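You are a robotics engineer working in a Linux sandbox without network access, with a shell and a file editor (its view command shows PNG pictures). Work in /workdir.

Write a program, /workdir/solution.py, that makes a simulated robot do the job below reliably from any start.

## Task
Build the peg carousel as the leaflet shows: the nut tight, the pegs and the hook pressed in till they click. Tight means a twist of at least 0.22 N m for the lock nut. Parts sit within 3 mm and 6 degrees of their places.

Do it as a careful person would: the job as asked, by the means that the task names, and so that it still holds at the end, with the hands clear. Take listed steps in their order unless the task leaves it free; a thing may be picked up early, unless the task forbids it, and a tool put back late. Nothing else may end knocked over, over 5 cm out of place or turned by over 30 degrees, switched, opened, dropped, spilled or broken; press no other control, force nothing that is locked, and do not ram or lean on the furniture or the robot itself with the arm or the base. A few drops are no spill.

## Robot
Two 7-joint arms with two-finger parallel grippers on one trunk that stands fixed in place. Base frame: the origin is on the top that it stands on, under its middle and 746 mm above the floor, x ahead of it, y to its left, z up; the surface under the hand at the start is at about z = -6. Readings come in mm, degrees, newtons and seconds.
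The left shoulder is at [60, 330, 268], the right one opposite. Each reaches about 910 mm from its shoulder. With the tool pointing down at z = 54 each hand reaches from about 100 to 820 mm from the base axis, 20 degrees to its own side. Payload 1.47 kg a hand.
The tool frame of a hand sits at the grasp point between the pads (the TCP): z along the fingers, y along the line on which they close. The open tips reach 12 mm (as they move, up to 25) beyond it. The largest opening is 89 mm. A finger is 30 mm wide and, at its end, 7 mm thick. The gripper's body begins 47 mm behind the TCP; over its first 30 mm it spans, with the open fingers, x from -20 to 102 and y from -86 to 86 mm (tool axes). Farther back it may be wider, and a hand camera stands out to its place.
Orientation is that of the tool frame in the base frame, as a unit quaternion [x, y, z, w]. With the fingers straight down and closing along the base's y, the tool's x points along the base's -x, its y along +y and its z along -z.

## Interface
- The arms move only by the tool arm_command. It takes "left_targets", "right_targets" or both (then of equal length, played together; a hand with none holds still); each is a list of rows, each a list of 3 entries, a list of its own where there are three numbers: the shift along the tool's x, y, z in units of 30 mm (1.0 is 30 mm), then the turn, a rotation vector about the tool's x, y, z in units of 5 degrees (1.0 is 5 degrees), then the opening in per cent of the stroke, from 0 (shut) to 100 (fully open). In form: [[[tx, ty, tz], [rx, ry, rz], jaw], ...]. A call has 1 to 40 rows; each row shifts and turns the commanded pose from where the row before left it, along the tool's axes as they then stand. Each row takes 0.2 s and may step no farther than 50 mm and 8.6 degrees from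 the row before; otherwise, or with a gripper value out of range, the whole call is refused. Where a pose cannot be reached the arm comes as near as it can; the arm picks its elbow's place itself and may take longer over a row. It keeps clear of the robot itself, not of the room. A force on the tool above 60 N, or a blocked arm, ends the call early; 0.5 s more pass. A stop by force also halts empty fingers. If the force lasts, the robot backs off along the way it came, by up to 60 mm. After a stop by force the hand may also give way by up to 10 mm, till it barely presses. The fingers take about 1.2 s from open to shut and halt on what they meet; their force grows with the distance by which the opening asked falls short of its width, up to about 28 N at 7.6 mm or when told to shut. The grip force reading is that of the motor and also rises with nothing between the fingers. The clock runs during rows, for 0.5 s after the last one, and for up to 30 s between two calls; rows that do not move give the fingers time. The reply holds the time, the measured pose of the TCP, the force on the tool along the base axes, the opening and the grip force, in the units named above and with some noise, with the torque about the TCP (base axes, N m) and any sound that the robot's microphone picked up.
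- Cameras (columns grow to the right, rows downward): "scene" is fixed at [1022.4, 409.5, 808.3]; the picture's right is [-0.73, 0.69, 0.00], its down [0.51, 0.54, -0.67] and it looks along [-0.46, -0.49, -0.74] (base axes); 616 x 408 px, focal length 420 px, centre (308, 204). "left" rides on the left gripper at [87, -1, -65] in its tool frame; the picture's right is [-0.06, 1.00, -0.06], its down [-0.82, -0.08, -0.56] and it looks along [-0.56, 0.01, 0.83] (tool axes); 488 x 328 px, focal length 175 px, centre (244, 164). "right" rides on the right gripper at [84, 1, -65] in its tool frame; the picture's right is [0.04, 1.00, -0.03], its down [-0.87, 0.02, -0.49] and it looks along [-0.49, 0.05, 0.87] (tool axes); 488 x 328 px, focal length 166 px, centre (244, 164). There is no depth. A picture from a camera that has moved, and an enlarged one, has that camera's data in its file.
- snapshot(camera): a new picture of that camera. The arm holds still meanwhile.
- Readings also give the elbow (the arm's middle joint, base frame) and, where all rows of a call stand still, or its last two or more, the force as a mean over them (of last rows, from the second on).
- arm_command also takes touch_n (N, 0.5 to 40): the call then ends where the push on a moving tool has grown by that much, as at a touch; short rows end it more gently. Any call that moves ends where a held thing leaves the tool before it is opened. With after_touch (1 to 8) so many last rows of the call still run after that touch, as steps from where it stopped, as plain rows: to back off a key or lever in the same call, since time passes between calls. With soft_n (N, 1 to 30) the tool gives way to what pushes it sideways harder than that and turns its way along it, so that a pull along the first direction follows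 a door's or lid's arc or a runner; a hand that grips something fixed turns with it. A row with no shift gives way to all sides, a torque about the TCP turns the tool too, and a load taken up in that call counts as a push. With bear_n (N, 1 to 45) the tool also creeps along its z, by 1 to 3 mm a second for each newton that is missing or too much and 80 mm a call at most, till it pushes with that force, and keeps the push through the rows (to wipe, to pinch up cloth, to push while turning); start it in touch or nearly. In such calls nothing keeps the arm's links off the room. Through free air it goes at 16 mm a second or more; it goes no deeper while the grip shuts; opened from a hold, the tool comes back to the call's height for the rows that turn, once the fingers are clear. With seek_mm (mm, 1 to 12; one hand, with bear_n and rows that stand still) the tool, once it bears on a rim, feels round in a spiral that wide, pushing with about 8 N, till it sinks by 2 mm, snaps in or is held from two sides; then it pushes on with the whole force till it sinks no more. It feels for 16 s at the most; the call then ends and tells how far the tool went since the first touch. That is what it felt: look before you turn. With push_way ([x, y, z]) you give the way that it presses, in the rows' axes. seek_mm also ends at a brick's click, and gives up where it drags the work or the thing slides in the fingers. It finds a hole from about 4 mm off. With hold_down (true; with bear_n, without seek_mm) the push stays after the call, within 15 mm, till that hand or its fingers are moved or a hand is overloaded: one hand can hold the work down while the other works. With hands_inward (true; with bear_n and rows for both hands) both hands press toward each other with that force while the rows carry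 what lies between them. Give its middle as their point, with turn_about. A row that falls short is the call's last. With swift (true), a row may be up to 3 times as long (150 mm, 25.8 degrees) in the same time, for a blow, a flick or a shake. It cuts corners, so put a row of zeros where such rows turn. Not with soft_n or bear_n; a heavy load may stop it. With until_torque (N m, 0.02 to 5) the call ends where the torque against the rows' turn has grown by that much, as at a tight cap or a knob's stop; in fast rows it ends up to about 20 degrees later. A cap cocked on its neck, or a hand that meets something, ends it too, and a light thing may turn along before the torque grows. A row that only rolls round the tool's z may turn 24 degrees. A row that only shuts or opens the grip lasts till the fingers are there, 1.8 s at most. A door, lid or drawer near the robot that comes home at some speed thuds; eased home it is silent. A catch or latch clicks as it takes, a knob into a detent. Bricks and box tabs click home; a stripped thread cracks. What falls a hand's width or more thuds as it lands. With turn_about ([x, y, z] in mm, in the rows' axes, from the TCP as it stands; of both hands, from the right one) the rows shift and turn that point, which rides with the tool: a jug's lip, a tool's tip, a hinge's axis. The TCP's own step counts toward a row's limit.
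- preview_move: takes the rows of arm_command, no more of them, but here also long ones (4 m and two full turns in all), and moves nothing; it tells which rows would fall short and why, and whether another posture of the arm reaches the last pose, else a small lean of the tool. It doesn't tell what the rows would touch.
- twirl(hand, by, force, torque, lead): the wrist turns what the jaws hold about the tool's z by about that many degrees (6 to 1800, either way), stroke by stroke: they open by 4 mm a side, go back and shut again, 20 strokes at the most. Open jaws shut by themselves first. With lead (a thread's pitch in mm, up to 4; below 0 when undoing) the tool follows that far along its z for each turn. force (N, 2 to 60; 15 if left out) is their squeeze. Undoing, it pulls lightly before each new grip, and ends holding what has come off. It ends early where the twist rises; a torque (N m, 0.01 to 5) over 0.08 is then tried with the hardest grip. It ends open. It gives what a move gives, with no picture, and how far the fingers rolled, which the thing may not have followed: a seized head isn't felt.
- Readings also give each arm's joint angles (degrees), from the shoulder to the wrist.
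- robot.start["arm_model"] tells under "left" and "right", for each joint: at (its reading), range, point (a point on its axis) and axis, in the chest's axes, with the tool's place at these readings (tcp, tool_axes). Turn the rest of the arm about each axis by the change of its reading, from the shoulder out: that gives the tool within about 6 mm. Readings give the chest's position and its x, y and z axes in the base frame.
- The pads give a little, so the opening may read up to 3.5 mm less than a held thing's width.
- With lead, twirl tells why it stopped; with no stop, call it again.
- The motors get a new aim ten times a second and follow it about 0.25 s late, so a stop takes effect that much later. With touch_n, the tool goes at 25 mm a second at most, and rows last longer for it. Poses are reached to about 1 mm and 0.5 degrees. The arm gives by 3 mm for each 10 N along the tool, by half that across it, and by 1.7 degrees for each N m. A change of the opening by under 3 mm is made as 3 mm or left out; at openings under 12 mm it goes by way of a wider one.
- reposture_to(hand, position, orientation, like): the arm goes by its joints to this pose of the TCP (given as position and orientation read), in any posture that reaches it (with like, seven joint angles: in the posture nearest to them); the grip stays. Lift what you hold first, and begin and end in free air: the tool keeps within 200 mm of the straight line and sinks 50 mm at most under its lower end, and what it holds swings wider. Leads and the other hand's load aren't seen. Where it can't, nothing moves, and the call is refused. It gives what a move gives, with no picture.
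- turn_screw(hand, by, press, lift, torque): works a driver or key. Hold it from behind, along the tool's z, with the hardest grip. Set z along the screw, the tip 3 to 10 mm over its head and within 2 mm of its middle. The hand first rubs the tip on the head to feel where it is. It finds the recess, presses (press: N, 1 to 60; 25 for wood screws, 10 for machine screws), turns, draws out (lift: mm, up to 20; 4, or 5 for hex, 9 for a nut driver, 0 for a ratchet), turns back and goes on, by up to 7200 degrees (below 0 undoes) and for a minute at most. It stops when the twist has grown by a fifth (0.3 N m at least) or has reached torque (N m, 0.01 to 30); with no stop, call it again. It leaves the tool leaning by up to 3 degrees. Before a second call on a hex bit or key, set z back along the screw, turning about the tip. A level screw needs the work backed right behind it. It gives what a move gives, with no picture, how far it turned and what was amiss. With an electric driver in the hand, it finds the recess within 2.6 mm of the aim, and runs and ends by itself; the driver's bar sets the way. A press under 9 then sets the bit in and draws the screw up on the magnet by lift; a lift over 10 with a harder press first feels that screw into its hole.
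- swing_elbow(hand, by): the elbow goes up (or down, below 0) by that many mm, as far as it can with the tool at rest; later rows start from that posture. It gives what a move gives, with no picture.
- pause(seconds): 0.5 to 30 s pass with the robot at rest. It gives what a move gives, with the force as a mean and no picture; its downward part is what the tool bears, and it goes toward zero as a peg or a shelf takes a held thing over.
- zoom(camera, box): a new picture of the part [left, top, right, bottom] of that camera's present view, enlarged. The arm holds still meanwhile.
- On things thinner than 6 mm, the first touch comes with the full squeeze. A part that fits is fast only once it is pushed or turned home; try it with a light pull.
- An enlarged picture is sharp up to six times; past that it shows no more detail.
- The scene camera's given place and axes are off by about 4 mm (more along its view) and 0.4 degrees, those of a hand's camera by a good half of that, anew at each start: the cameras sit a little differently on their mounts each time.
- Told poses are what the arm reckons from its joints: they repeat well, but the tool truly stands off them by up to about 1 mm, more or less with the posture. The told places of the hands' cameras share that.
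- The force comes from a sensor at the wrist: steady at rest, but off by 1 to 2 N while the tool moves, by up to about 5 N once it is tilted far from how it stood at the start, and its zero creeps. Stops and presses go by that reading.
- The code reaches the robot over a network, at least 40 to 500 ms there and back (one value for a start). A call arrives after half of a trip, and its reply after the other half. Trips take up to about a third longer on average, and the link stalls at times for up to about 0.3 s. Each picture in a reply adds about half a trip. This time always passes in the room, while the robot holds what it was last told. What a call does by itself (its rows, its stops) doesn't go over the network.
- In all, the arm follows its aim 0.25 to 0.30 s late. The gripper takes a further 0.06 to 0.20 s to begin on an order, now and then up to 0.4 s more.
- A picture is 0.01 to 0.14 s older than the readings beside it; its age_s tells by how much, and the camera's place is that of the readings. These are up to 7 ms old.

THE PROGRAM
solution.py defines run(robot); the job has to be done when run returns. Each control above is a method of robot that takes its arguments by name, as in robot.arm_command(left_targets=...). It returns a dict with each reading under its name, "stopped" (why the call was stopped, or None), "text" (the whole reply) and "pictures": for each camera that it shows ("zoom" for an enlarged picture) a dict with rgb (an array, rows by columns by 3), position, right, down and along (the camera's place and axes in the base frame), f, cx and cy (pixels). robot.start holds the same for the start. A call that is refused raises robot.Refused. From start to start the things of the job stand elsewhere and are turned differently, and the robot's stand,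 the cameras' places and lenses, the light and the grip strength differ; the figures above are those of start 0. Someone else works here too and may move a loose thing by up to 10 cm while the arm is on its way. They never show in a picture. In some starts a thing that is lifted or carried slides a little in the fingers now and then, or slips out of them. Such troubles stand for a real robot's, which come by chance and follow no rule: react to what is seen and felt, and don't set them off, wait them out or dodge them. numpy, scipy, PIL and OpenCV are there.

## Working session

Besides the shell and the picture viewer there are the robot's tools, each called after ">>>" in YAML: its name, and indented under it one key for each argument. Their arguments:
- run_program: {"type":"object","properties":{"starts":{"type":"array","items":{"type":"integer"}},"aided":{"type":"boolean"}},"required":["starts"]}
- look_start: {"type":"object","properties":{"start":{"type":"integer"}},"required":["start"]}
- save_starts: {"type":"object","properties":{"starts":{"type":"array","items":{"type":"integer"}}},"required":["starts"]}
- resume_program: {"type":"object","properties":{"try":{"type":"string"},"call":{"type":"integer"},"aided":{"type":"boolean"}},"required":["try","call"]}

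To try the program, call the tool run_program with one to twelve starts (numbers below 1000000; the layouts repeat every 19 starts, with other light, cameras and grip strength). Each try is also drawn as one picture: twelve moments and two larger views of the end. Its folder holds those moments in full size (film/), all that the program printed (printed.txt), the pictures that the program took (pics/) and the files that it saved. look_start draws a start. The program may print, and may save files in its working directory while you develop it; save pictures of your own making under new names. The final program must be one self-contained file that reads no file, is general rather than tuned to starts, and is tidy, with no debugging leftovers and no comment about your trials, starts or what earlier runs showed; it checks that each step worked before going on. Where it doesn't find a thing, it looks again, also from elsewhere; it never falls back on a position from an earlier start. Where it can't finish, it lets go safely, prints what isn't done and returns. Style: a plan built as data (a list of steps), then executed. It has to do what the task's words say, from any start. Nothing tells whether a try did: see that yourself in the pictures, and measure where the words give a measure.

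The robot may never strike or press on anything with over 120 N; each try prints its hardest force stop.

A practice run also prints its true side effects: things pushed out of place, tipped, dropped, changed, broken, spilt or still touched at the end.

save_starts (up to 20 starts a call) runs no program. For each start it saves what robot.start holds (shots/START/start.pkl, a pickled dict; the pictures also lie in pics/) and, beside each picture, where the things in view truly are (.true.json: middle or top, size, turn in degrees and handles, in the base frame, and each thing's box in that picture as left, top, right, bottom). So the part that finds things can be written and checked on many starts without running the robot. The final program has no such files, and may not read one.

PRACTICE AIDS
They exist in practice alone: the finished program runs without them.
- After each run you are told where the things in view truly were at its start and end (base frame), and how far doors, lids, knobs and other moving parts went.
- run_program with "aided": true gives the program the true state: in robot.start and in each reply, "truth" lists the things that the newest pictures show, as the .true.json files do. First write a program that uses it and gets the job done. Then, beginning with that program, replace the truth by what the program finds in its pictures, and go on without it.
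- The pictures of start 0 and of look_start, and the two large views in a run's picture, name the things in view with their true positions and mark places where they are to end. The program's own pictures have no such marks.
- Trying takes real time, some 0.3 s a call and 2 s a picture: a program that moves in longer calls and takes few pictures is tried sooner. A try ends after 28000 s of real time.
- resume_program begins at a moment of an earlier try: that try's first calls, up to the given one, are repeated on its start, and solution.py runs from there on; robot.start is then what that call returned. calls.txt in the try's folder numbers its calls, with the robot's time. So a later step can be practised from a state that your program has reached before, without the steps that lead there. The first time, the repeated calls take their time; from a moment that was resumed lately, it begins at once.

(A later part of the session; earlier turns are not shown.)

```bash
cd /workdir && cat src/e_find.py src/c_photo.py
```

```text
# ---------------------------------------------------------------- finding things

LEAFLET_LEAN = shift(z=6) @ turn(x=-30)
LEAFLET = union(box(214, (-4, 12), (-6, 311)).at(LEAFLET_LEAN), box(200, (60, 150), (0, 100)))


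def locate(part, photos, slack=(8, 8, 8, 20, 20, 20), reaches=(7, 5, 4, 3, 2, 1.5), pivot=None, shape=None):
    """A part's pose refined in the photos, and how well each point of its outline was met.

    slack holds along and about the axes of pivot, or else of the part at its middle.
    """
    kind = part.kind
    pivot = part.T @ pose(kind.middle) if pivot is None else pivot
    inner = inv(pivot) @ part.T
    drawn = (shape or kind.shape).at(inner)

    def outline(T, photo):
        points, normals = silhouette(drawn, 1.7, T, photo)
        if kind is NUT:
            face = 13 * (apply(inv(T @ inner), photo.T[:3, 3])[2] > 0)
            rim, outward = silhouette(disc(4.3, (face, face + 0.01)), 0.7, T @ inner, photo)
            return np.r_[points, rim], np.r_[normals, -outward]
        return points, normals

    T, met = fit_edges(outline, [photo.layers(kind.colour) for photo in photos], pivot, photos, slack, reaches)
    return T @ inner, met


def shown(photos, colour, points):
    """How much of the colour the photos show at those of the points that they see."""
    values = np.concatenate([photo.at(photo.score(colour), points) for photo in photos])
    return values.mean() if len(values) else 0.0


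def learn_palette(board, photos):
    """A camera's white, by the grey mat, and the chroma that the wooden table has for it."""
    def colours(points):
        return np.concatenate([photo.at(photo.rgb, points) for photo in photos])

    grey = np.median(colours(apply(board, lattice(range(-300, 301, 10), range(-120, 121, 20), [MAT_TOP]))), 0)
    white = np.float32(photos[0].white[1] * grey / grey[1] * (1.045, 1, 0.95))
    table = colours(apply(board, lattice(range(-380, 381, 10), (-175, -155), [TABLE_TOP])))
    return white, np.median(chroma(table / white), 0)


def find_leaflet(board, photos):
    """The leaflet's stand: a white sheet that rises from the table behind the board."""
    across = np.linspace(-200, 200, 12)
    inside = [(x, 0, 10) for x in across] + [(x, 0, z) for x in (-200, 200) for z in (30, 60, 90, 120)]
    outside = [(x, -10, -6) for x in across] + [(x, 0, z) for x in (-225, 225) for z in (10, 20, 30, 40)]
    places = np.array([board @ shift(x, y, TABLE_TOP) for x in range(-160, 161, 8) for y in range(136, 250, 4)])
    places = np.concatenate([places @ turn(z=yaw) for yaw in range(-16, 17, 2)])
    score = 0
    for probes, sign in ((inside, 1), (outside, -1)):
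        points = apply(LEAFLET_LEAN, probes) @ places[:, :3, :3].transpose(0, 2, 1) + places[:, None, :3, 3]
        score += sign * sum(sample(photo.score("white"), photo.project(points)).mean(1) for photo in photos)
    outline = partial(silhouette, box(210, (0, 3), (0, 297)).at(LEAFLET_LEAN), 8)
    return LEAFLET.at(fit_edges(outline, [photo.layers("white") for photo in photos], places[score.argmax()], photos,
                                (5, 5, 0.01, 0.01, 0.01, 2), (9, 9, 6, 3))[0])


def glimpse_leaflet(board, picture):
    """The leaflet's stand, roughly, from the fixed camera's picture."""
    photo = Photo(picture["rgb"], picture["f"], (picture["cx"], picture["cy"]), camera_pose(picture))
    sheet = apply(board @ shift(0, 185, TABLE_TOP) @ LEAFLET_LEAN, lattice(range(-120, 121, 8), [0], range(40, 200, 8)))
    photo.white = np.float32(np.percentile(photo.at(photo.rgb, sheet), 70, axis=0))
    return find_leaflet(board, [photo])


def find_cloth(board, photos):
    """Boxes round wide things whose colour is much warmer than the table's."""
    grid = lattice(range(-630, 540, 6), range(-190, 320, 6), [-45])
    points, edge = apply(board, grid), apply(board, lattice(range(-380, 381, 10), (-175, -155), [TABLE_TOP]))
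    votes = np.zeros(len(grid))
    warmth = [np.float32(np.log((photo.rgb[..., 0] + 6.0) / (photo.rgb[..., 2] + 6.0) * photo.white[2] / photo.white[0]))
              for photo in photos]
    wood = np.median(np.concatenate([photo.at(image, edge) for photo, image in zip(photos, warmth)]))
    for photo, image in zip(photos, warmth):
        votes += np.sign(sample(image, [photo.project(points)])[0] - wood - 0.25) * photo.sees(points)
    wide = cv2.morphologyEx(np.uint8(votes > 0).reshape(195, -1), cv2.MORPH_OPEN, np.ones((8, 8)))
    count, labels = cv2.connectedComponents(wide)
    spans = [np.percentile(grid[labels.ravel() == k], (0, 100), axis=0).T for k in range(1, count)]
    return [box(x + (inset, -inset), y + (inset, -inset), (TABLE_TOP, top)).at(board)
            for x, y, _ in spans for inset, top in ((-8, -25), (12, 10))]


def find_racked(board, photos, known):
    """The parts that sit in their racks and are not yet known."""
    found = []
    for kind in KINDS:
        for home in kind.homes:
            part = Part(kind, board @ home, racked=True)
            if any(norm(other.middle - part.middle) < 10 for other in known + found):
                continue
            if shown(photos, kind.colour, part.skin[kind.skin[:, 2] > 4]) > 0.35:
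                part.T, met = locate(part, photos, (1, 1, 0.1, 0.01, 0.01, 1), (4, 3, 2, 1.5), part.T, kind.top)
                if met.mean() > 0.63 and len(met) > 40 and norm(untwist(inv(board @ home) @ part.T)) < 3.5:
                    found.append(part)
    return found


@lru_cache(None)
def templates(kind, pitch):
    """For each stance and heading: the turn, and voxel offsets from the anchor inside and beside the part."""
    cloud = np.random.default_rng(0).uniform(kind.skin.min(0) - 14, kind.skin.max(0) + 14, (8000, 3))
    inside = cloud[kind.shape.distance(cloud) < -1.2][:40]
    out = []
    for stance in kind.stances:
        around, skin = apply(stance, cloud[:1500]), apply(stance, kind.skin)
        gap = norm(around[:, None, :2] - skin[::3, :2], axis=2).min(1)
        beside = cloud[np.argsort(np.abs(gap - 10) + 0.2 * np.abs(around[:, 2] - skin[:, 2].mean()))[:20]]
        if kind is NUT:
            beside[:7] = (0, 0, 13 * (stance[2, 2] > 0))   # the mouth of its bore
        for yaw in range(0, 360, 60 if kind is NUT else 10):
            T = turn(z=yaw) @ stance
            out.append((T, np.round(apply(T, np.r_[inside, beside] - kind.anchor) / pitch).astype(int)))
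    return tuple(np.array(column) for column in zip(*out))


def search(kind, scene, area, photos):
    """Finds parts of a kind in an area of the board, until none is missing or nothing more fits.

    The photos vote by colour for the voxels that they see; the part's templates that match the votes best are fitted.
    """
    board, known, solids, pitch, pad = scene.board, scene.parts, scene.solids, 3.0, 32
    low, high = np.array([*area, (TABLE_TOP + 2, 50)]).T
    counts = ((high - low) / pitch).astype(int)
    voxels = np.float32(apply(board, np.indices(counts).reshape(3, -1).T * pitch + low))
    pixels = [np.float32(photo.project(voxels)).reshape(counts[0], -1, 2) for photo in photos]
    coarse = voxels.reshape(*counts, 3)[::3, ::3, ::3] + 3
    says = np.float32([0.2 + photo.sees(coarse.reshape(-1, 3)).reshape(coarse.shape[:3]) for photo in photos])
    says = [say[np.ix_(*(np.arange(count) // 3 for count in counts))] for say in says / np.maximum(says.sum(0), 3)]
    images = [cv2.GaussianBlur(photo.score(kind.colour), (0, 0), 1.5) for photo in photos]
    explained = [part.bulk for part in known if part.kind.colour == kind.colour] + scene.furniture
    if kind is NUT:
        explained.append(disc(37, (-10, 0)).at(board))
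    found, failures, untried = [], 0, np.ones(len(voxels), bool)
    turns, offsets = templates(kind, pitch)
    weights, most = np.float32(np.r_[np.full(40, 1 / 40), np.full(20, -1 / 20)]), 50000 if kind is NUT else 1500
    while failures < (8 if kind is NUT else 4) and sum(part.kind is kind for part in known + found) < kind.count:
        for (photo, image), shape in product(zip(photos, images), explained):
            photo.paint(image, shape, 0, 3)
        votes = sum(say * sample(image, where).reshape(counts) for say, image, where in zip(says, images, pixels))
        relief = (votes - cv2.blur(votes, (31, 31))).ravel()
        seeds = np.flatnonzero((relief > 0.1) & untried)[::2]
        seeds = seeds[np.argsort(-relief[seeds])[:3 * most]]
        seeds = seeds[solids.distance(voxels[seeds]) > 1][:most] if len(seeds) else seeds
        if len(seeds) == 0:
            break
        padded = np.pad(votes, pad, "edge")
        strides = np.array(padded.strides) // padded.itemsize
        flat = (np.array(np.unravel_index(seeds, counts)).T + pad) @ strides
        scores = np.array([padded.ravel()[flat[:, None] + offset @ strides] @ weights for offset in offsets])
        if kind is NUT:
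            scores *= np.where(solids.distance(voxels[seeds] - (0, 0, 14)) < 0, 1, 0.7)
        spot = voxels[seeds[scores.max(0).argmax()]]
        scores *= norm(voxels[seeds] - spot, axis=1) < 50
        best = scores.max(1)
        of_each_stance = [row[best[row].argmax()] for row in np.arange(len(best)).reshape(len(kind.stances), -1)]
        fits = []
        for k in {*np.argsort(-best)[:4], *of_each_stance}:
            if best[k] > max(0.7 * best.max(), 0.1):
                T = pose(voxels[seeds[scores[k].argmax()]], board[:3, :3]) @ turns[k] @ inv(pose(kind.anchor))
                fits.append(locate(Part(kind, T), photos))
                if kind in (YELLOW, RED):
                    fits.append(locate(Part(kind, T @ shift(z=-42) @ turn(y=180)), photos))
        fits = [fit for fit in fits if solids.distance(apply(fit[0], kind.skin)).min() > -4]
        T, met = max(fits, key=lambda fit: (fit[1] - 0.6).sum(), default=(None, np.zeros(1)))
        note(2, 'try', kind.name, best.max(), apply(inv(board), spot), len(fits), met.mean(), len(met))
        if met.mean() > 0.6 and len(met) > 60:
            found.append(Part(kind, locate(Part(kind, T), photos, reaches=(4, 3, 2, 1.5, 1))[0]))
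            explained = [found[-1].bulk]
        else:
            failures += 1
            untried &= norm(voxels - spot, axis=1) > 25
    return found


# ---------------------------------------------------------------- pictures

# For each colour: a range of tints, and how surely they count as that colour. Pale is white that may lie in shadow.
SURENESS = {"blue": ((0.17, 0.57), (0, 1)), "red": ((0.15, 0.55), (0, 1)), "yellow": ((0.08, 0.43), (0, 1)),
            "white": ((-1, 0), (0, 1)), "pale": ((-1.7, 0), (-0.7, 1))}


def camera_pose(picture):
    axes = np.c_[picture["right"], picture["down"], picture["along"]]
    return pose(picture["position"], Rotation.from_matrix(axes).as_matrix())


class Photo:
    """A picture with its camera, its palette and the known things that may stand in the view."""

    def __init__(self, rgb, f, centre, T, white=(255, 255, 255), wood=None, screens=NOTHING):
        self.rgb, self.f, self.centre, self.T = rgb, f, np.asarray(centre) - 0.5, T
        self.white, self.wood, self.screens = np.float32(white), wood, screens
        self.size = np.array(rgb.shape[1::-1])
        self.scores = {}

    def behind(self, shape):
        """The same photo, with one more thing that may stand in its view."""
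        twin = copy(self)
        twin.screens = union(self.screens, shape)
        return twin

    def project(self, points):
        d = (np.asarray(points) - self.T[:3, 3]) @ self.T[:3, :3]
        return d[..., :2] / np.maximum(d[..., 2:], 5) * self.f + self.centre

    def scale(self, points):
        """Pixels per mm at these points."""
        return self.f / np.maximum((points - self.T[:3, 3]) @ self.T[:3, 2], 5)

    def sees(self, points):
        pixels = self.project(points)
        seen = ((pixels > 2) & (pixels < self.size - 3)).all(1)
        if seen.any():
            drawn = self.project(self.screens.corners)
            near = ((drawn.min(1) < pixels[seen].max(0)) & (drawn.max(1) > pixels[seen].min(0))).all(1)
            seen &= ~self.screens[near].hides(points, self.T[:3, 3])
        return seen

    def at(self, image, points):
        """An image's values at those of the points that are in view."""
        return sample(image, [self.project(points)])[0, self.sees(points)]

    def paint(self, image, shape, value, grow=0):
        """Fills the shape's silhouette in an image of the picture's size."""
        for corners in np.int32(np.clip(self.project(shape.corners), -2e4, 2e4) * 8):
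            hull = cv2.convexHull(corners)
            cv2.fillConvexPoly(image, hull, value, shift=3)
            if grow:
                cv2.polylines(image, [hull], True, value, 2 * grow, shift=3)
        return image

    def layers(self, colour):
        """Per pixel, how surely it has the colour, and a plain measure of it to place edges by."""
        if colour not in self.scores:
            rgb = cv2.GaussianBlur(self.rgb / self.white, (0, 0), 0.7)
            sure = np.interp(tint(np.log(rgb.clip(max=1 if colour == "pale" else 9) + 0.05), colour), *SURENESS[colour])
            if colour in ("red", "yellow"):
                like_wood = np.clip(chroma(rgb) @ self.wood / norm(self.wood) ** 2, 0, 1.25)[..., None] * self.wood
                sure = np.minimum(sure, np.maximum(norm(chroma(rgb) - like_wood, axis=2) / 0.12 - 0.4, 0.28))
            self.scores[colour] = np.float32(np.dstack([sure, tint(rgb, colour)]))
        return self.scores[colour]

    def score(self, colour):
        return np.maximum(self.layers(colour)[..., 0], 0)


def chroma(rgb):
    """The logarithms of red over green and of green over blue."""
    return -np.diff(np.log(rgb + 0.05))


def tint(rgb, colour):
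    r, g, b = np.moveaxis(rgb, -1, 0)
    if colour == "blue":
        return b - r
    if colour == "red":
        return r - g - 0.8 * np.maximum(g - b, 0)
    return g - b - np.abs(r - g) if colour == "yellow" else g - 1.5 * np.abs(r - b)


def sample(image, pixels):
    pixels = np.float32(pixels)
    return cv2.remap(image, pixels[..., 0], pixels[..., 1], cv2.INTER_LINEAR)


def find_edges(layers, pixels, normals, reach):
    """Along each outward normal, the offset and depth of the best fall in colour within reach."""
    span = int(np.ceil(reach)) + 6
    steps = np.arange(-span, span + 1.0)
    sure, plain = np.moveaxis(sample(layers, pixels[:, None] + steps[:, None] * normals[:, None]), -1, 0)
    fall = sure[:, 3:-6] - sure[:, 8:-1]
    best = (fall * (1 - 0.5 * (steps[4:-5] / span) ** 2)).argmax(1)
    window = best[:, None] + np.arange(8)
    slope = np.take_along_axis(plain[:, :-1] - plain[:, 1:], window, 1)
    slope = np.maximum(slope - 0.35 * slope.max(1, keepdims=True), 1e-6)
    return (slope * (steps[window] + 0.5)).sum(1) / slope.sum(1), fall[np.arange(len(best)), best]


def fit_edges(outline, images, T, photos, slack, reaches):
    """Moves a pose till its outline lies on the edges in the photos.

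    slack is the expected error along and about the thing's own axes; each photo may show it a little swollen
    and shifted. Returns the pose and, for each point of the outline in view, how well it met an edge.
    """
    first, step = T, np.zeros(6 + 3 * len(photos))
    for reach in reaches:
        rows, errors, depths = [], [], []
        for k, (photo, image) in enumerate(zip(photos, images)):
            points, normals = outline(T, photo)
            if len(points) < 8:
                continue
            pixels, scale = photo.project(points), photo.scale(points)
            offset, depth = find_edges(image, pixels, normals, reach * scale.mean())
            way = np.c_[normals, -((pixels - photo.centre) * normals).sum(1) / photo.f] @ photo.T[:3, :3].T @ T[:3, :3]
            spin = np.radians(np.cross(apply(inv(T), points), way))
            flaws = np.c_[np.ones(len(points)), 0.003 * photo.f * normals] / scale[:, None]
            rows.append(np.c_[way, spin, np.kron(np.arange(len(photos)) == k, flaws)])
            errors.append(offset / scale)
            depths.append(depth)
        if not rows:
            return T, np.zeros(1)
        A, b, firm = np.concatenate(rows), np.concatenate(errors), np.clip(np.concatenate(depths) * 4 - 0.4, 0, 1)
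        stiff = 1 / np.r_[slack, np.ones(3 * len(photos))] ** 2
        pull = stiff * np.r_[untwist(inv(T) @ first), np.zeros(3 * len(photos))]
        step[:6] = 0
        for width in (reach, reach / 2, reach / 4):
            weight = 0.3 * firm / (1 + ((b - A @ step) / width) ** 2) ** 2
            step = np.linalg.solve((A.T * weight) @ A + np.diag(stiff), (A.T * weight) @ b + pull)
        T = T @ twist(step)
    return T, firm / (1 + ((b - A @ step) / 1.1) ** 4)


def silhouette(shape, pitch, T, photo):
    """Points in view on the outline of a shape at a pose, and their outward normals in the picture."""
    shape = shape.at(T)
    hulls = [corners[cv2.convexHull(np.float32(pixels), returnPoints=False)[:, 0]]
             for corners, pixels in zip(shape.corners, photo.project(shape.corners))]
    starts, ends = np.concatenate(hulls), np.concatenate([np.roll(hull, -1, 0) for hull in hulls])
    run = np.r_[0, np.cumsum(norm(ends - starts, axis=1))]
    part, edge = np.modf(np.interp(np.arange(pitch / 2, run[-1], pitch), run, np.arange(len(run))))
    starts, ends = starts[edge.astype(int)], ends[edge.astype(int)]
    points, along = starts + part[:, None] * (ends - starts), photo.project(ends) - photo.project(starts)
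    normals = np.c_[along[:, 1], -along[:, 0]] / (norm(along, axis=1)[:, None] + 1e-9)
    filled = photo.paint(np.zeros(photo.rgb.shape[:2], np.uint8), shape, 255)
    keep = sample(filled, [photo.project(points) + 2.5 * normals])[0] < 60
    keep[keep] = photo.sees(points[keep])
    return points[keep], normals[keep]


def socket_outline(T, photo):
    """The rims of the hub's six sockets, with normals that point into them."""
    sides = [T @ turn(z=60 * k) @ shift(SOCKET_RADIUS) @ turn(z=90 * j) for k in range(6) for j in range(4)]
    rim = np.c_[np.ones(6), np.linspace(-0.7, 0.7, 6), np.zeros(6)] * SOCKET_HALF
    points, ahead = (np.concatenate([apply(S, rim + (0, dy, 0)) for S in sides]) for dy in (0, 0.1))
    along, seen = photo.project(ahead) - photo.project(points), photo.sees(points)
    return points[seen], (np.c_[along[:, 1], -along[:, 0]] / norm(along, axis=1)[:, None])[seen]


def spot_hub(photo, middle, half, pitch, yaws):
    """The best match of the hub's top on the level patch round a point: its quality and pose."""
    steps = np.arange(-half, half, pitch)
    grid = np.stack(np.broadcast_arrays(steps[:, None], steps, 0), -1) + middle
    flat = sample(np.float32(photo.rgb.min(2)), photo.project(grid))
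    n = int(52 / pitch)
    x, y = np.mgrid[-n:n + 1, -n:n + 1] * pitch
    found = []
    for yaw in yaws:
        radius, angle = np.hypot(x, y), np.radians(wrap(heading((x, y)) - yaw, 60))
        socket = np.maximum(np.abs(radius * np.cos(angle) - SOCKET_RADIUS), np.abs(radius * np.sin(angle)))
        model = cv2.GaussianBlur(np.float32((radius < 36) & (socket > SOCKET_HALF)), (0, 0), 1)
        match = cv2.matchTemplate(flat, model, cv2.TM_CCOEFF_NORMED)
        match[cv2.matchTemplate(flat, model, cv2.TM_CCOEFF) < 20 * model.var() * model.size] = 0
        i, j = np.unravel_index(match.argmax(), match.shape)
        found.append((match[i, j], pose(grid[i + n, j + n]) @ turn(z=yaw)))
    return max(found, key=lambda item: item[0])


def measure_hub(photo, near):
    """The hub's pose from one close picture, the colour of its top and the quality of the fit."""
    T = spot_hub(photo, near, 85, 0.8, np.arange(60, 120, 4))[1]
    lands = [apply(T @ turn(z=30 + 60 * k), [(r, 0, 0) for r in (20, 24, 28, 31)]) for k in range(6)]
    white = np.median(sample(photo.rgb, photo.project(lands)), (0, 1))
    bright = np.float32(np.clip((photo.rgb.mean(2) / white.mean() - 0.45) / 0.5, 0, 1))
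    T, met = fit_edges(socket_outline, [np.dstack([bright, bright])], T, [photo], (30, 30, 30, 1, 1, 10), (3, 3, 2, 1, 0.7, 0.5))
    return T, white, met.mean()
```

```bash
cd /workdir && cat dev/tail.py dev/build.py tmp/sv1.py; ls runs | tail -15; ls runs/025_start71; tail -5 runs/025_start71/log.txt; cat runs/025_start71/printed.txt | tail; free -m
```

```text
# ---- development harness
import pickle, io, time, base64, zlib, traceback, builtins
_G=globals(); _S=dict(calls=0,t0=time.time(),cell=None,keeps=[],truth={},n=0)
_log=open('log.txt','w')
def _fmt(x):
    if isinstance(x,(float,np.floating)): return '%.2f'%x
    if isinstance(x,np.ndarray): return '['+' '.join('%.2f'%v if abs(v)<10 else '%.1f'%v for v in x.ravel())+']'
    return str(x)
class _P(pickle.Pickler):
    def persistent_id(s,o):
        if isinstance(o,Kind): return ('kind',KINDS.index(o))
        if isinstance(o,type) and _G.get(o.__name__) is o and o.__name__ not in ('Rotation','partial','product','islice'): return ('class',o.__name__)
        if isinstance(o,Link): return ('link',0)
        if isinstance(o,np.ndarray) and o.dtype==np.uint8 and o.ndim==3:
            if not s.pictures: return ('zeros',o.shape)
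            return ('jpg',cv2.imencode('.jpg',o,[cv2.IMWRITE_JPEG_QUALITY,97,cv2.IMWRITE_JPEG_SAMPLING_FACTOR,cv2.IMWRITE_JPEG_SAMPLING_FACTOR_444])[1].tobytes())
        if isinstance(o,dict) and o and set(o)<={'blue','red','white','yellow','pale'}: return ('empty',0)
class _U(pickle.Unpickler):
    def persistent_load(s,p):
        k,v=p
        return KINDS[v] if k=='kind' else _G[v] if k=='class' else s.link if k=='link' else np.zeros(v,np.uint8) if k=='zeros' else {} if k=='empty' else cv2.imdecode(np.frombuffer(v,np.uint8),1)
def _dumps(o,pictures=True):
    b=io.BytesIO(); p=_P(b); p.pictures=pictures; p.dump(o); return zlib.compress(b.getvalue(),1)
def _loads(b,link=None):
    u=_U(io.BytesIO(zlib.decompress(b))); u.link=link; return u.load()
def note(level,*a,keep=None,truth=None):
    if keep is not None:
        with open('keeps.bin','ab') as f: pickle.dump((a[0],_dumps(keep)),f)
        a+=('#%d'%_S['n'],); _S['n']+=1
    if truth is not None and _S['truth'] and truth.kind in (ARM,YELLOW,RED):
        c=apply(truth.T,(50,0,-3.5) if truth.kind is ARM else (0,0,-21))
        a+=('truth',min((np.array(t['centre'])-c for t in _S['truth']),key=norm))
    text=' '.join(map(_fmt,a))
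    _log.write('%4d %4d %s%s\n'%(time.time()-_S['t0'],_S['calls'],'  '*level,text)); _log.flush()
    if level==0: builtins.print(text[:150])
def print(*a): note(1,'TROUBLE',*a)
_call=Link.call
def _logged(self,name,**k):
    _S['calls']+=1
    r=_call(self,name,**k)
    if r.get('truth') and name=='zoom': _S['truth']=r['truth']
    if name!='zoom':
        h=k.get('hand') or ('left' if 'left_targets' in k else 'right')
        note(3,name[:6],h[0],len(k.get(h+'_targets',[])),{a:b for a,b in k.items() if a in('touch_n','bear_n','seek_mm','until_torque')} or '',np.array(r[h+'_position']),'F',np.array(r[h+'_contact_force']),'Tz',r[h+'_torque'][2],'w',r[h+'_gripper_width'],'J',np.int32(r[h+'_joint angles']).tolist(),(r['stopped'] or '')[:110],{a:b for a,b in r.items() if not a.startswith(('left','right','chest','stopped')) and a not in('text','pictures','truth','time')} or '')
    return r
Link.call=_logged
_attempt=attempt
def attempt(cell,step):
    i=PLAN.index(step)
    if i<_S.get('first',0): return True
    with open('states.bin','ab') as f: pickle.dump((i,_S['calls'],_dumps((cell,{k:v for k,v in cell.link.readings.items() if k!='pictures'}),False)),f)
    if i>=STOP: return True
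    note(1,'==== STEP',i,step.name,'t',cell.link.readings['time'])
    try: ok=_attempt(cell,step)
    except Exception: ok=False; note(1,traceback.format_exc()); builtins.print(i,traceback.format_exc()[-150:])
    if not ok: note(0,'FAILED',i)
    return ok or (i>11 and not STRICT)
_run=run; _Cell=Cell
def run(robot):
    if RESUME:
        _S['first'],_S['calls'],b=pickle.loads(base64.b64decode(RESUME))
        cell=_loads(b,Link(robot))[0]
        Cell.__init__=lambda self,robot: self.__dict__.update(cell.__dict__)
    try: _run(robot)
    except Exception: note(1,traceback.format_exc()); builtins.print(traceback.format_exc()[-700:])
    builtins.print('end',int(time.time()-_S['t0']),'s',_S['calls'],'calls')
"""build.py [final] [stop=N] [resume=RUN:STEP] [extra=FILE]"""
import sys,glob,re,pickle,base64
A=dict(a.split('=') if '=' in a else (a,1) for a in sys.argv[1:])
s=''.join(open(f).read() for f in sorted(glob.glob('/workdir/src/*.py')))
def records(f):
    with open(f,'rb') as h:
        while True:
            try: yield pickle.load(h)
            except EOFError: return
if 'final' in A: s=re.sub(r'\n *note\(.*','',s)
else:
    res=None
    if 'resume' in A:
        r,k=A['resume'].split(':'); rec=[x for x in records(glob.glob('/workdir/runs/%s/states.bin'%r)[0]) if x[0]==int(k)][-1]
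        res=base64.b64encode(pickle.dumps(rec)); print('resume',r,'call',rec[1])
    s+='\nSTRICT=%s'%A.get('strict',0)+'\nSTOP=%s\nRESUME=%r\n'%(A.get('stop',999),res)+open('/workdir/dev/tail.py').read()
    if 'extra' in A: s+=open(A['extra']).read()
compile(s,'solution.py','exec'); open('/workdir/solution.py','w').write(s); print(len(s.splitlines()),'lines')
import sys; sys.path.insert(0,'/workdir/dev')
import lib
from lib import *
out={}
if os.environ.get('V'): lib.VERBOSE=2
for f in sorted(glob.glob('/workdir/tmp/sv/%s*.bin'%(sys.argv[2] if len(sys.argv)>2 else ''))):
    area,photos,sc=lib._loads(open(f,'rb').read()); t0=time.time(); n0=len(sc.loose)
    sc.loose+=find_racked(sc.board,photos,sc.parts); n0=len(sc.loose)
    for kind in (HOOK,ARM,YELLOW,RED,NUT): sc.loose+=search(kind,sc,area,photos)
    out[f.split('/')[-1]]=[(p.kind.name,apply(inv(sc.board),p.middle)) for p in sc.loose[n0:]]
    print(f.split('/')[-1],'%.1f'%(time.time()-t0),len(sc.parts),[(k,np.round(m).astype(int).tolist()) for k,m in out[f.split('/')[-1]]],flush=True)
pickle.dump(out,open('/workdir/tmp/sv_%s.pkl'%sys.argv[1],'wb'))
024_start1072
024_start2013
024_start46
025_start46
025_start57
025_start58
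025_start59
025_start63
025_start64
025_start67
025_start68
025_start71
025_start73
025_start74
025_start75
calls.txt
film
film.png
keeps.bin
log.txt
pics
printed.txt
solution.py
states.bin
 101   65   survey ((-460, 30), (-205, 240)) #3
 173   65     try arm 0.87 [-193.0 89.0 -37.0] 6 0.88 1088
 176   65     try arm 0.85 [-121.0 -130.0 -52.0] 6 0.88 1117
 179   65     try arm 0.79 [-331.0 104.0 -55.0] 7 0.86 1072
 184   65     try arm 0.75 [-310.0 -157.0 -58.0] 7 0.89 1198
               total        used        free      shared  buff/cache   available
Mem:            3984         352        3632          13         245        3632
Swap:              0           0           0
```

```bash
cd /workdir && cat dev/lib.py; tail -3 runs/025_start75/log.txt; tail -3 runs/025_start59/log.txt; cat runs/025_start7{1,5}/printed.txt runs/025_start59/printed.txt; tail -2 runs/025_start71/calls.txt; dmesg 2>/dev/null | tail -5; cat /sys/fs/cgroup/memory.events 2>/dev/null; cat /sys/fs/cgroup/memory.max /sys/fs/cgroup/memory.peak 2>/dev/null
```

```text
import glob,pickle,sys,time,os,traceback
for _f in sorted(glob.glob('/workdir/src/*.py')): exec(compile(open(_f).read(),_f,'exec'))
from PIL import Image
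VERBOSE=0
def note(level,*a):
    if level<=VERBOSE: print(*[np.round(x,2) if isinstance(x,(float,np.floating,np.ndarray)) else x for x in a])
np.set_printoptions(suppress=True,linewidth=170,precision=2)
DATA={int(f.split('start')[1].split('/')[0]):f for f in sorted(glob.glob('/workdir/runs/01[234]_*/data.pkl'))}
def save(ims,f,cols,scale=1):
    w=max(i.shape[1] for i in ims);h=max(i.shape[0] for i in ims)
    M=np.zeros((h*((len(ims)+cols-1)//cols),w*cols,3),np.uint8)
    for i,m in enumerate(ims): M[h*(i//cols):h*(i//cols)+m.shape[0],w*(i%cols):w*(i%cols)+m.shape[1]]=m
    if scale!=1: M=cv2.resize(M,None,fx=scale,fy=scale,interpolation=cv2.INTER_AREA if scale<1 else cv2.INTER_CUBIC)
    Image.fromarray(M).save('/workdir/tmp/'+f)
def draw(im,ph,shape,col=(0,255,0),k=1):
    for c in ph.project(shape.corners): cv2.polylines(im,[np.int32(cv2.convexHull(np.float32((c+.5)*k-.5))*8)],True,col,1,cv2.LINE_AA,3)
    return im
def stitch(tiles,fix=np.eye(4),base=np.zeros(3),**kw):
    p=tiles[0]; t=[q['rgb'] for q in tiles]
    rgb=np.vstack([np.hstack(t[:2]),np.hstack(t[2:])]) if len(t)==4 else t[0]
    return Photo(rgb,p['f'],(p['cx'],p['cy']),pose(base)@camera_pose(p)@fix,**kw)
def load(st):
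    d=pickle.load(open(DATA[st],'rb')); x,W=pickle.load(open('/workdir/tmp/cal.pkl','rb'))[st]
    B=pose(x[:3])@turn(z=x[3]); P={'left':[],'right':[],'cal':[]}
    for o in d['out']:
        if o[0] in('survey','cal'):
            h=int(o[1]=='right'); scr=union(JIG.at(B),union(PALM[:3],fingers(STROKE)).at(o[2]))
            P[o[1] if o[0]=='survey' else 'cal'].append(stitch(o[3],twist(x[4+6*h:10+6*h]),x[16+3*h:19+3*h],white=W[h],screens=scr))
        if o[0]=='scene': P['scene']=stitch(o[3])
    for h in('left','right'):
        def seen(pts):
            pts=apply(B,pts); return np.concatenate([sample(ph.rgb,[ph.project(pts)])[0][ph.sees(pts)] for ph in P[h]])
        m=np.median(seen([(x,y,MAT_TOP) for x in range(-300,301,10) for y in range(-120,121,20)]),0)
        for q in P[h]: q.white=np.float32(q.white[1]*m/m[1]*[1.045,1,0.95])
        w=np.percentile(tint(np.log(seen([(x,y,TABLE_TOP) for x in range(-380,381,10) for y in (-175,-155)])/q.white+.05),'yellow'),70)
        for q in P[h]: q.wood=w
    return B,P,d
def ortho(ph,T,x0,x1,y0,y1,s,grid=0,img=None):
    X,Y=np.meshgrid(np.arange(x0,x1,1/s),np.arange(y1,y0,-1/s))
    im=sample(ph.rgb if img is None else img,ph.project(apply(T,np.stack([X,Y,0*X],-1)))); ov=im.copy()
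    if grid:
        for v in range(int(np.ceil(x0/grid))*grid,int(x1),grid): u=int(round((v-x0)*s)); cv2.line(ov,(u,0),(u,len(X)),(0,255,0),1); cv2.putText(im,str(v),(u+1,12),0,.35,(255,0,255),1)
        for v in range(int(np.ceil(y0/grid))*grid,int(y1),grid): u=int(round((y1-v)*s)); cv2.line(ov,(0,u),(X.shape[1],u),(0,255,0),1); cv2.putText(im,str(v),(1,u-2),0,.35,(255,0,255),1)
    return cv2.addWeighted(im,.75,ov,.25,0)
def closeup(ph,kind,T,size=110,px=380,score=False):
    c=apply(T,kind.middle); k=px/size/ph.scale(c); u=ph.project(c); M=np.array([[k,0,px/2-k*u[0]],[0,k,px/2-k*u[1]]])
    im=cv2.warpAffine(np.uint8(np.dstack([ph.score(kind.colour)*255]*3)) if score else ph.rgb,M,(px,px),flags=cv2.INTER_CUBIC)
    pts,n=silhouette(kind.shape,1.7,T,ph)
    if len(pts):
        off,dep=find_edges(ph.layers(kind.colour),ph.project(pts),n,1.5*ph.scale(c))
        for p,o,e in zip(ph.project(pts)*k+M[:,2],off/ph.scale(c),dep): cv2.circle(im,np.int32(p*8),6,(0,255,0) if e>.25 and abs(o)<1.2 else (255,0,255),-1,cv2.LINE_AA,3)
    return im
_t=open('/workdir/dev/tail.py').read(); import io,zlib; _G=globals()
exec(_t[_t.index('class _P'):_t.index('def note')])
def note(level,*a,**k):
    if level<=VERBOSE: print(*[np.round(x,2) if isinstance(x,(float,np.floating,np.ndarray)) else x for x in a])
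def records(f):
    with open(f,'rb') as h:
        while True:
            try: yield pickle.load(h)
            except EOFError: return
def state(run,step):
    rec=[x for x in records('/workdir/runs/%s/states.bin'%run) if x[0]==step][-1]
    link=Link.__new__(Link); c,link.readings=_loads(rec[2],link); link.clicks=0; return c
def kept(run,n): return _loads(next(islice(records('/workdir/runs/%s/keeps.bin'%run),n,None))[1])
def put(c,h,T):
    Q,ok=h.chain.solve(T); assert ok[0]
    c.link.readings.update({h.side+'_position':T[:3,3],h.side+'_orientation':Rotation.from_matrix(T[:3,:3]).as_quat(),h.side+'_joint angles':np.degrees(Q[0])})
def failed(name):
    link=Link.__new__(Link); c,link.readings=_loads(open('/workdir/tmp/fail%s.bin'%name,'rb').read(),link); link.clicks=0; return c
def latest(st,step=3):
    rs=[r for r in sorted(glob.glob('/workdir/runs/*_start*/states.bin')) if int(r.split('_start')[1].split('/')[0])%19==st and any(x[0]==step for x in records(r))]
    return rs[-1].split('/')[-2] if rs else None
def refurnish(c,run): c.scene.furniture=[Shape(*x) for x in pickle.load(open('/workdir/tmp/fur%d.pkl'%(int(run.split('start')[1])%19),'rb'))]
_kept=kept
@lru_cache(None)
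def woods(run):
    W={}
    for k in (0,1):
        _,photos,sc=_kept(run,k)
        wood=np.concatenate([p.at(p.rgb,apply(sc.board,lattice(range(-380,381,10),(-175,-155),[TABLE_TOP]))) for p in photos])
        W[float(photos[0].white[0])]=np.median(chroma(wood/photos[0].white),0)
    return W
def patch(run,x):
    if run<'019':
        for p in (x[1] if len(x)==3 else x[3]): p.wood=woods(run)[float(p.white[0])]
    return x
def kept(run,n): return patch(run,_kept(run,n))
def allkept(run):
    for n,(name,b) in enumerate(records('/workdir/runs/%s/keeps.bin'%run)): yield n,name,patch(run,_loads(b))

_state=state
def state(run,step):
    c=_state(run,step)
    for h in c.hands:
        if not hasattr(h,'aim'): h.aim,h.shunned=h.pose,[]
    if c.scene and c.scene.furniture is None: c.scene.furniture=[]
    if run<'019' and c.scene:
        for h in c.hands:
            h.walls=BEYOND.at(c.scene.board)
            if step>2: h.wood=woods(run)[float(h.white[0])]
    return c
def fresh(st):
    run=latest(st); c=state(run,3)
    if run<'019': refurnish(c,run); c.scene.loose=_loads(open('/workdir/tmp/loose%d.bin'%st,'rb').read())
    return c
  94   65   survey ((-460, 30), (-205, 240)) #3
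 106   65     try arm 0.86 [-145.0 89.0 -52.0] 7 0.89 1060
 110   65     try arm 0.81 [-100.0 -118.0 -55.0] 8 0.87 1057
 155   65     refit arm 0.91 1045 [0.09 0.50 -0.00 0.00 -0.00 -0.03] #3
 155   65     refit arm 0.93 1015 [0.12 0.65 0.00 -0.00 0.00 -0.03] #4
 156   65   survey ((-460, 30), (-205, 240)) #5
64 83.3 s zoom
65 83.7 s zoom
```

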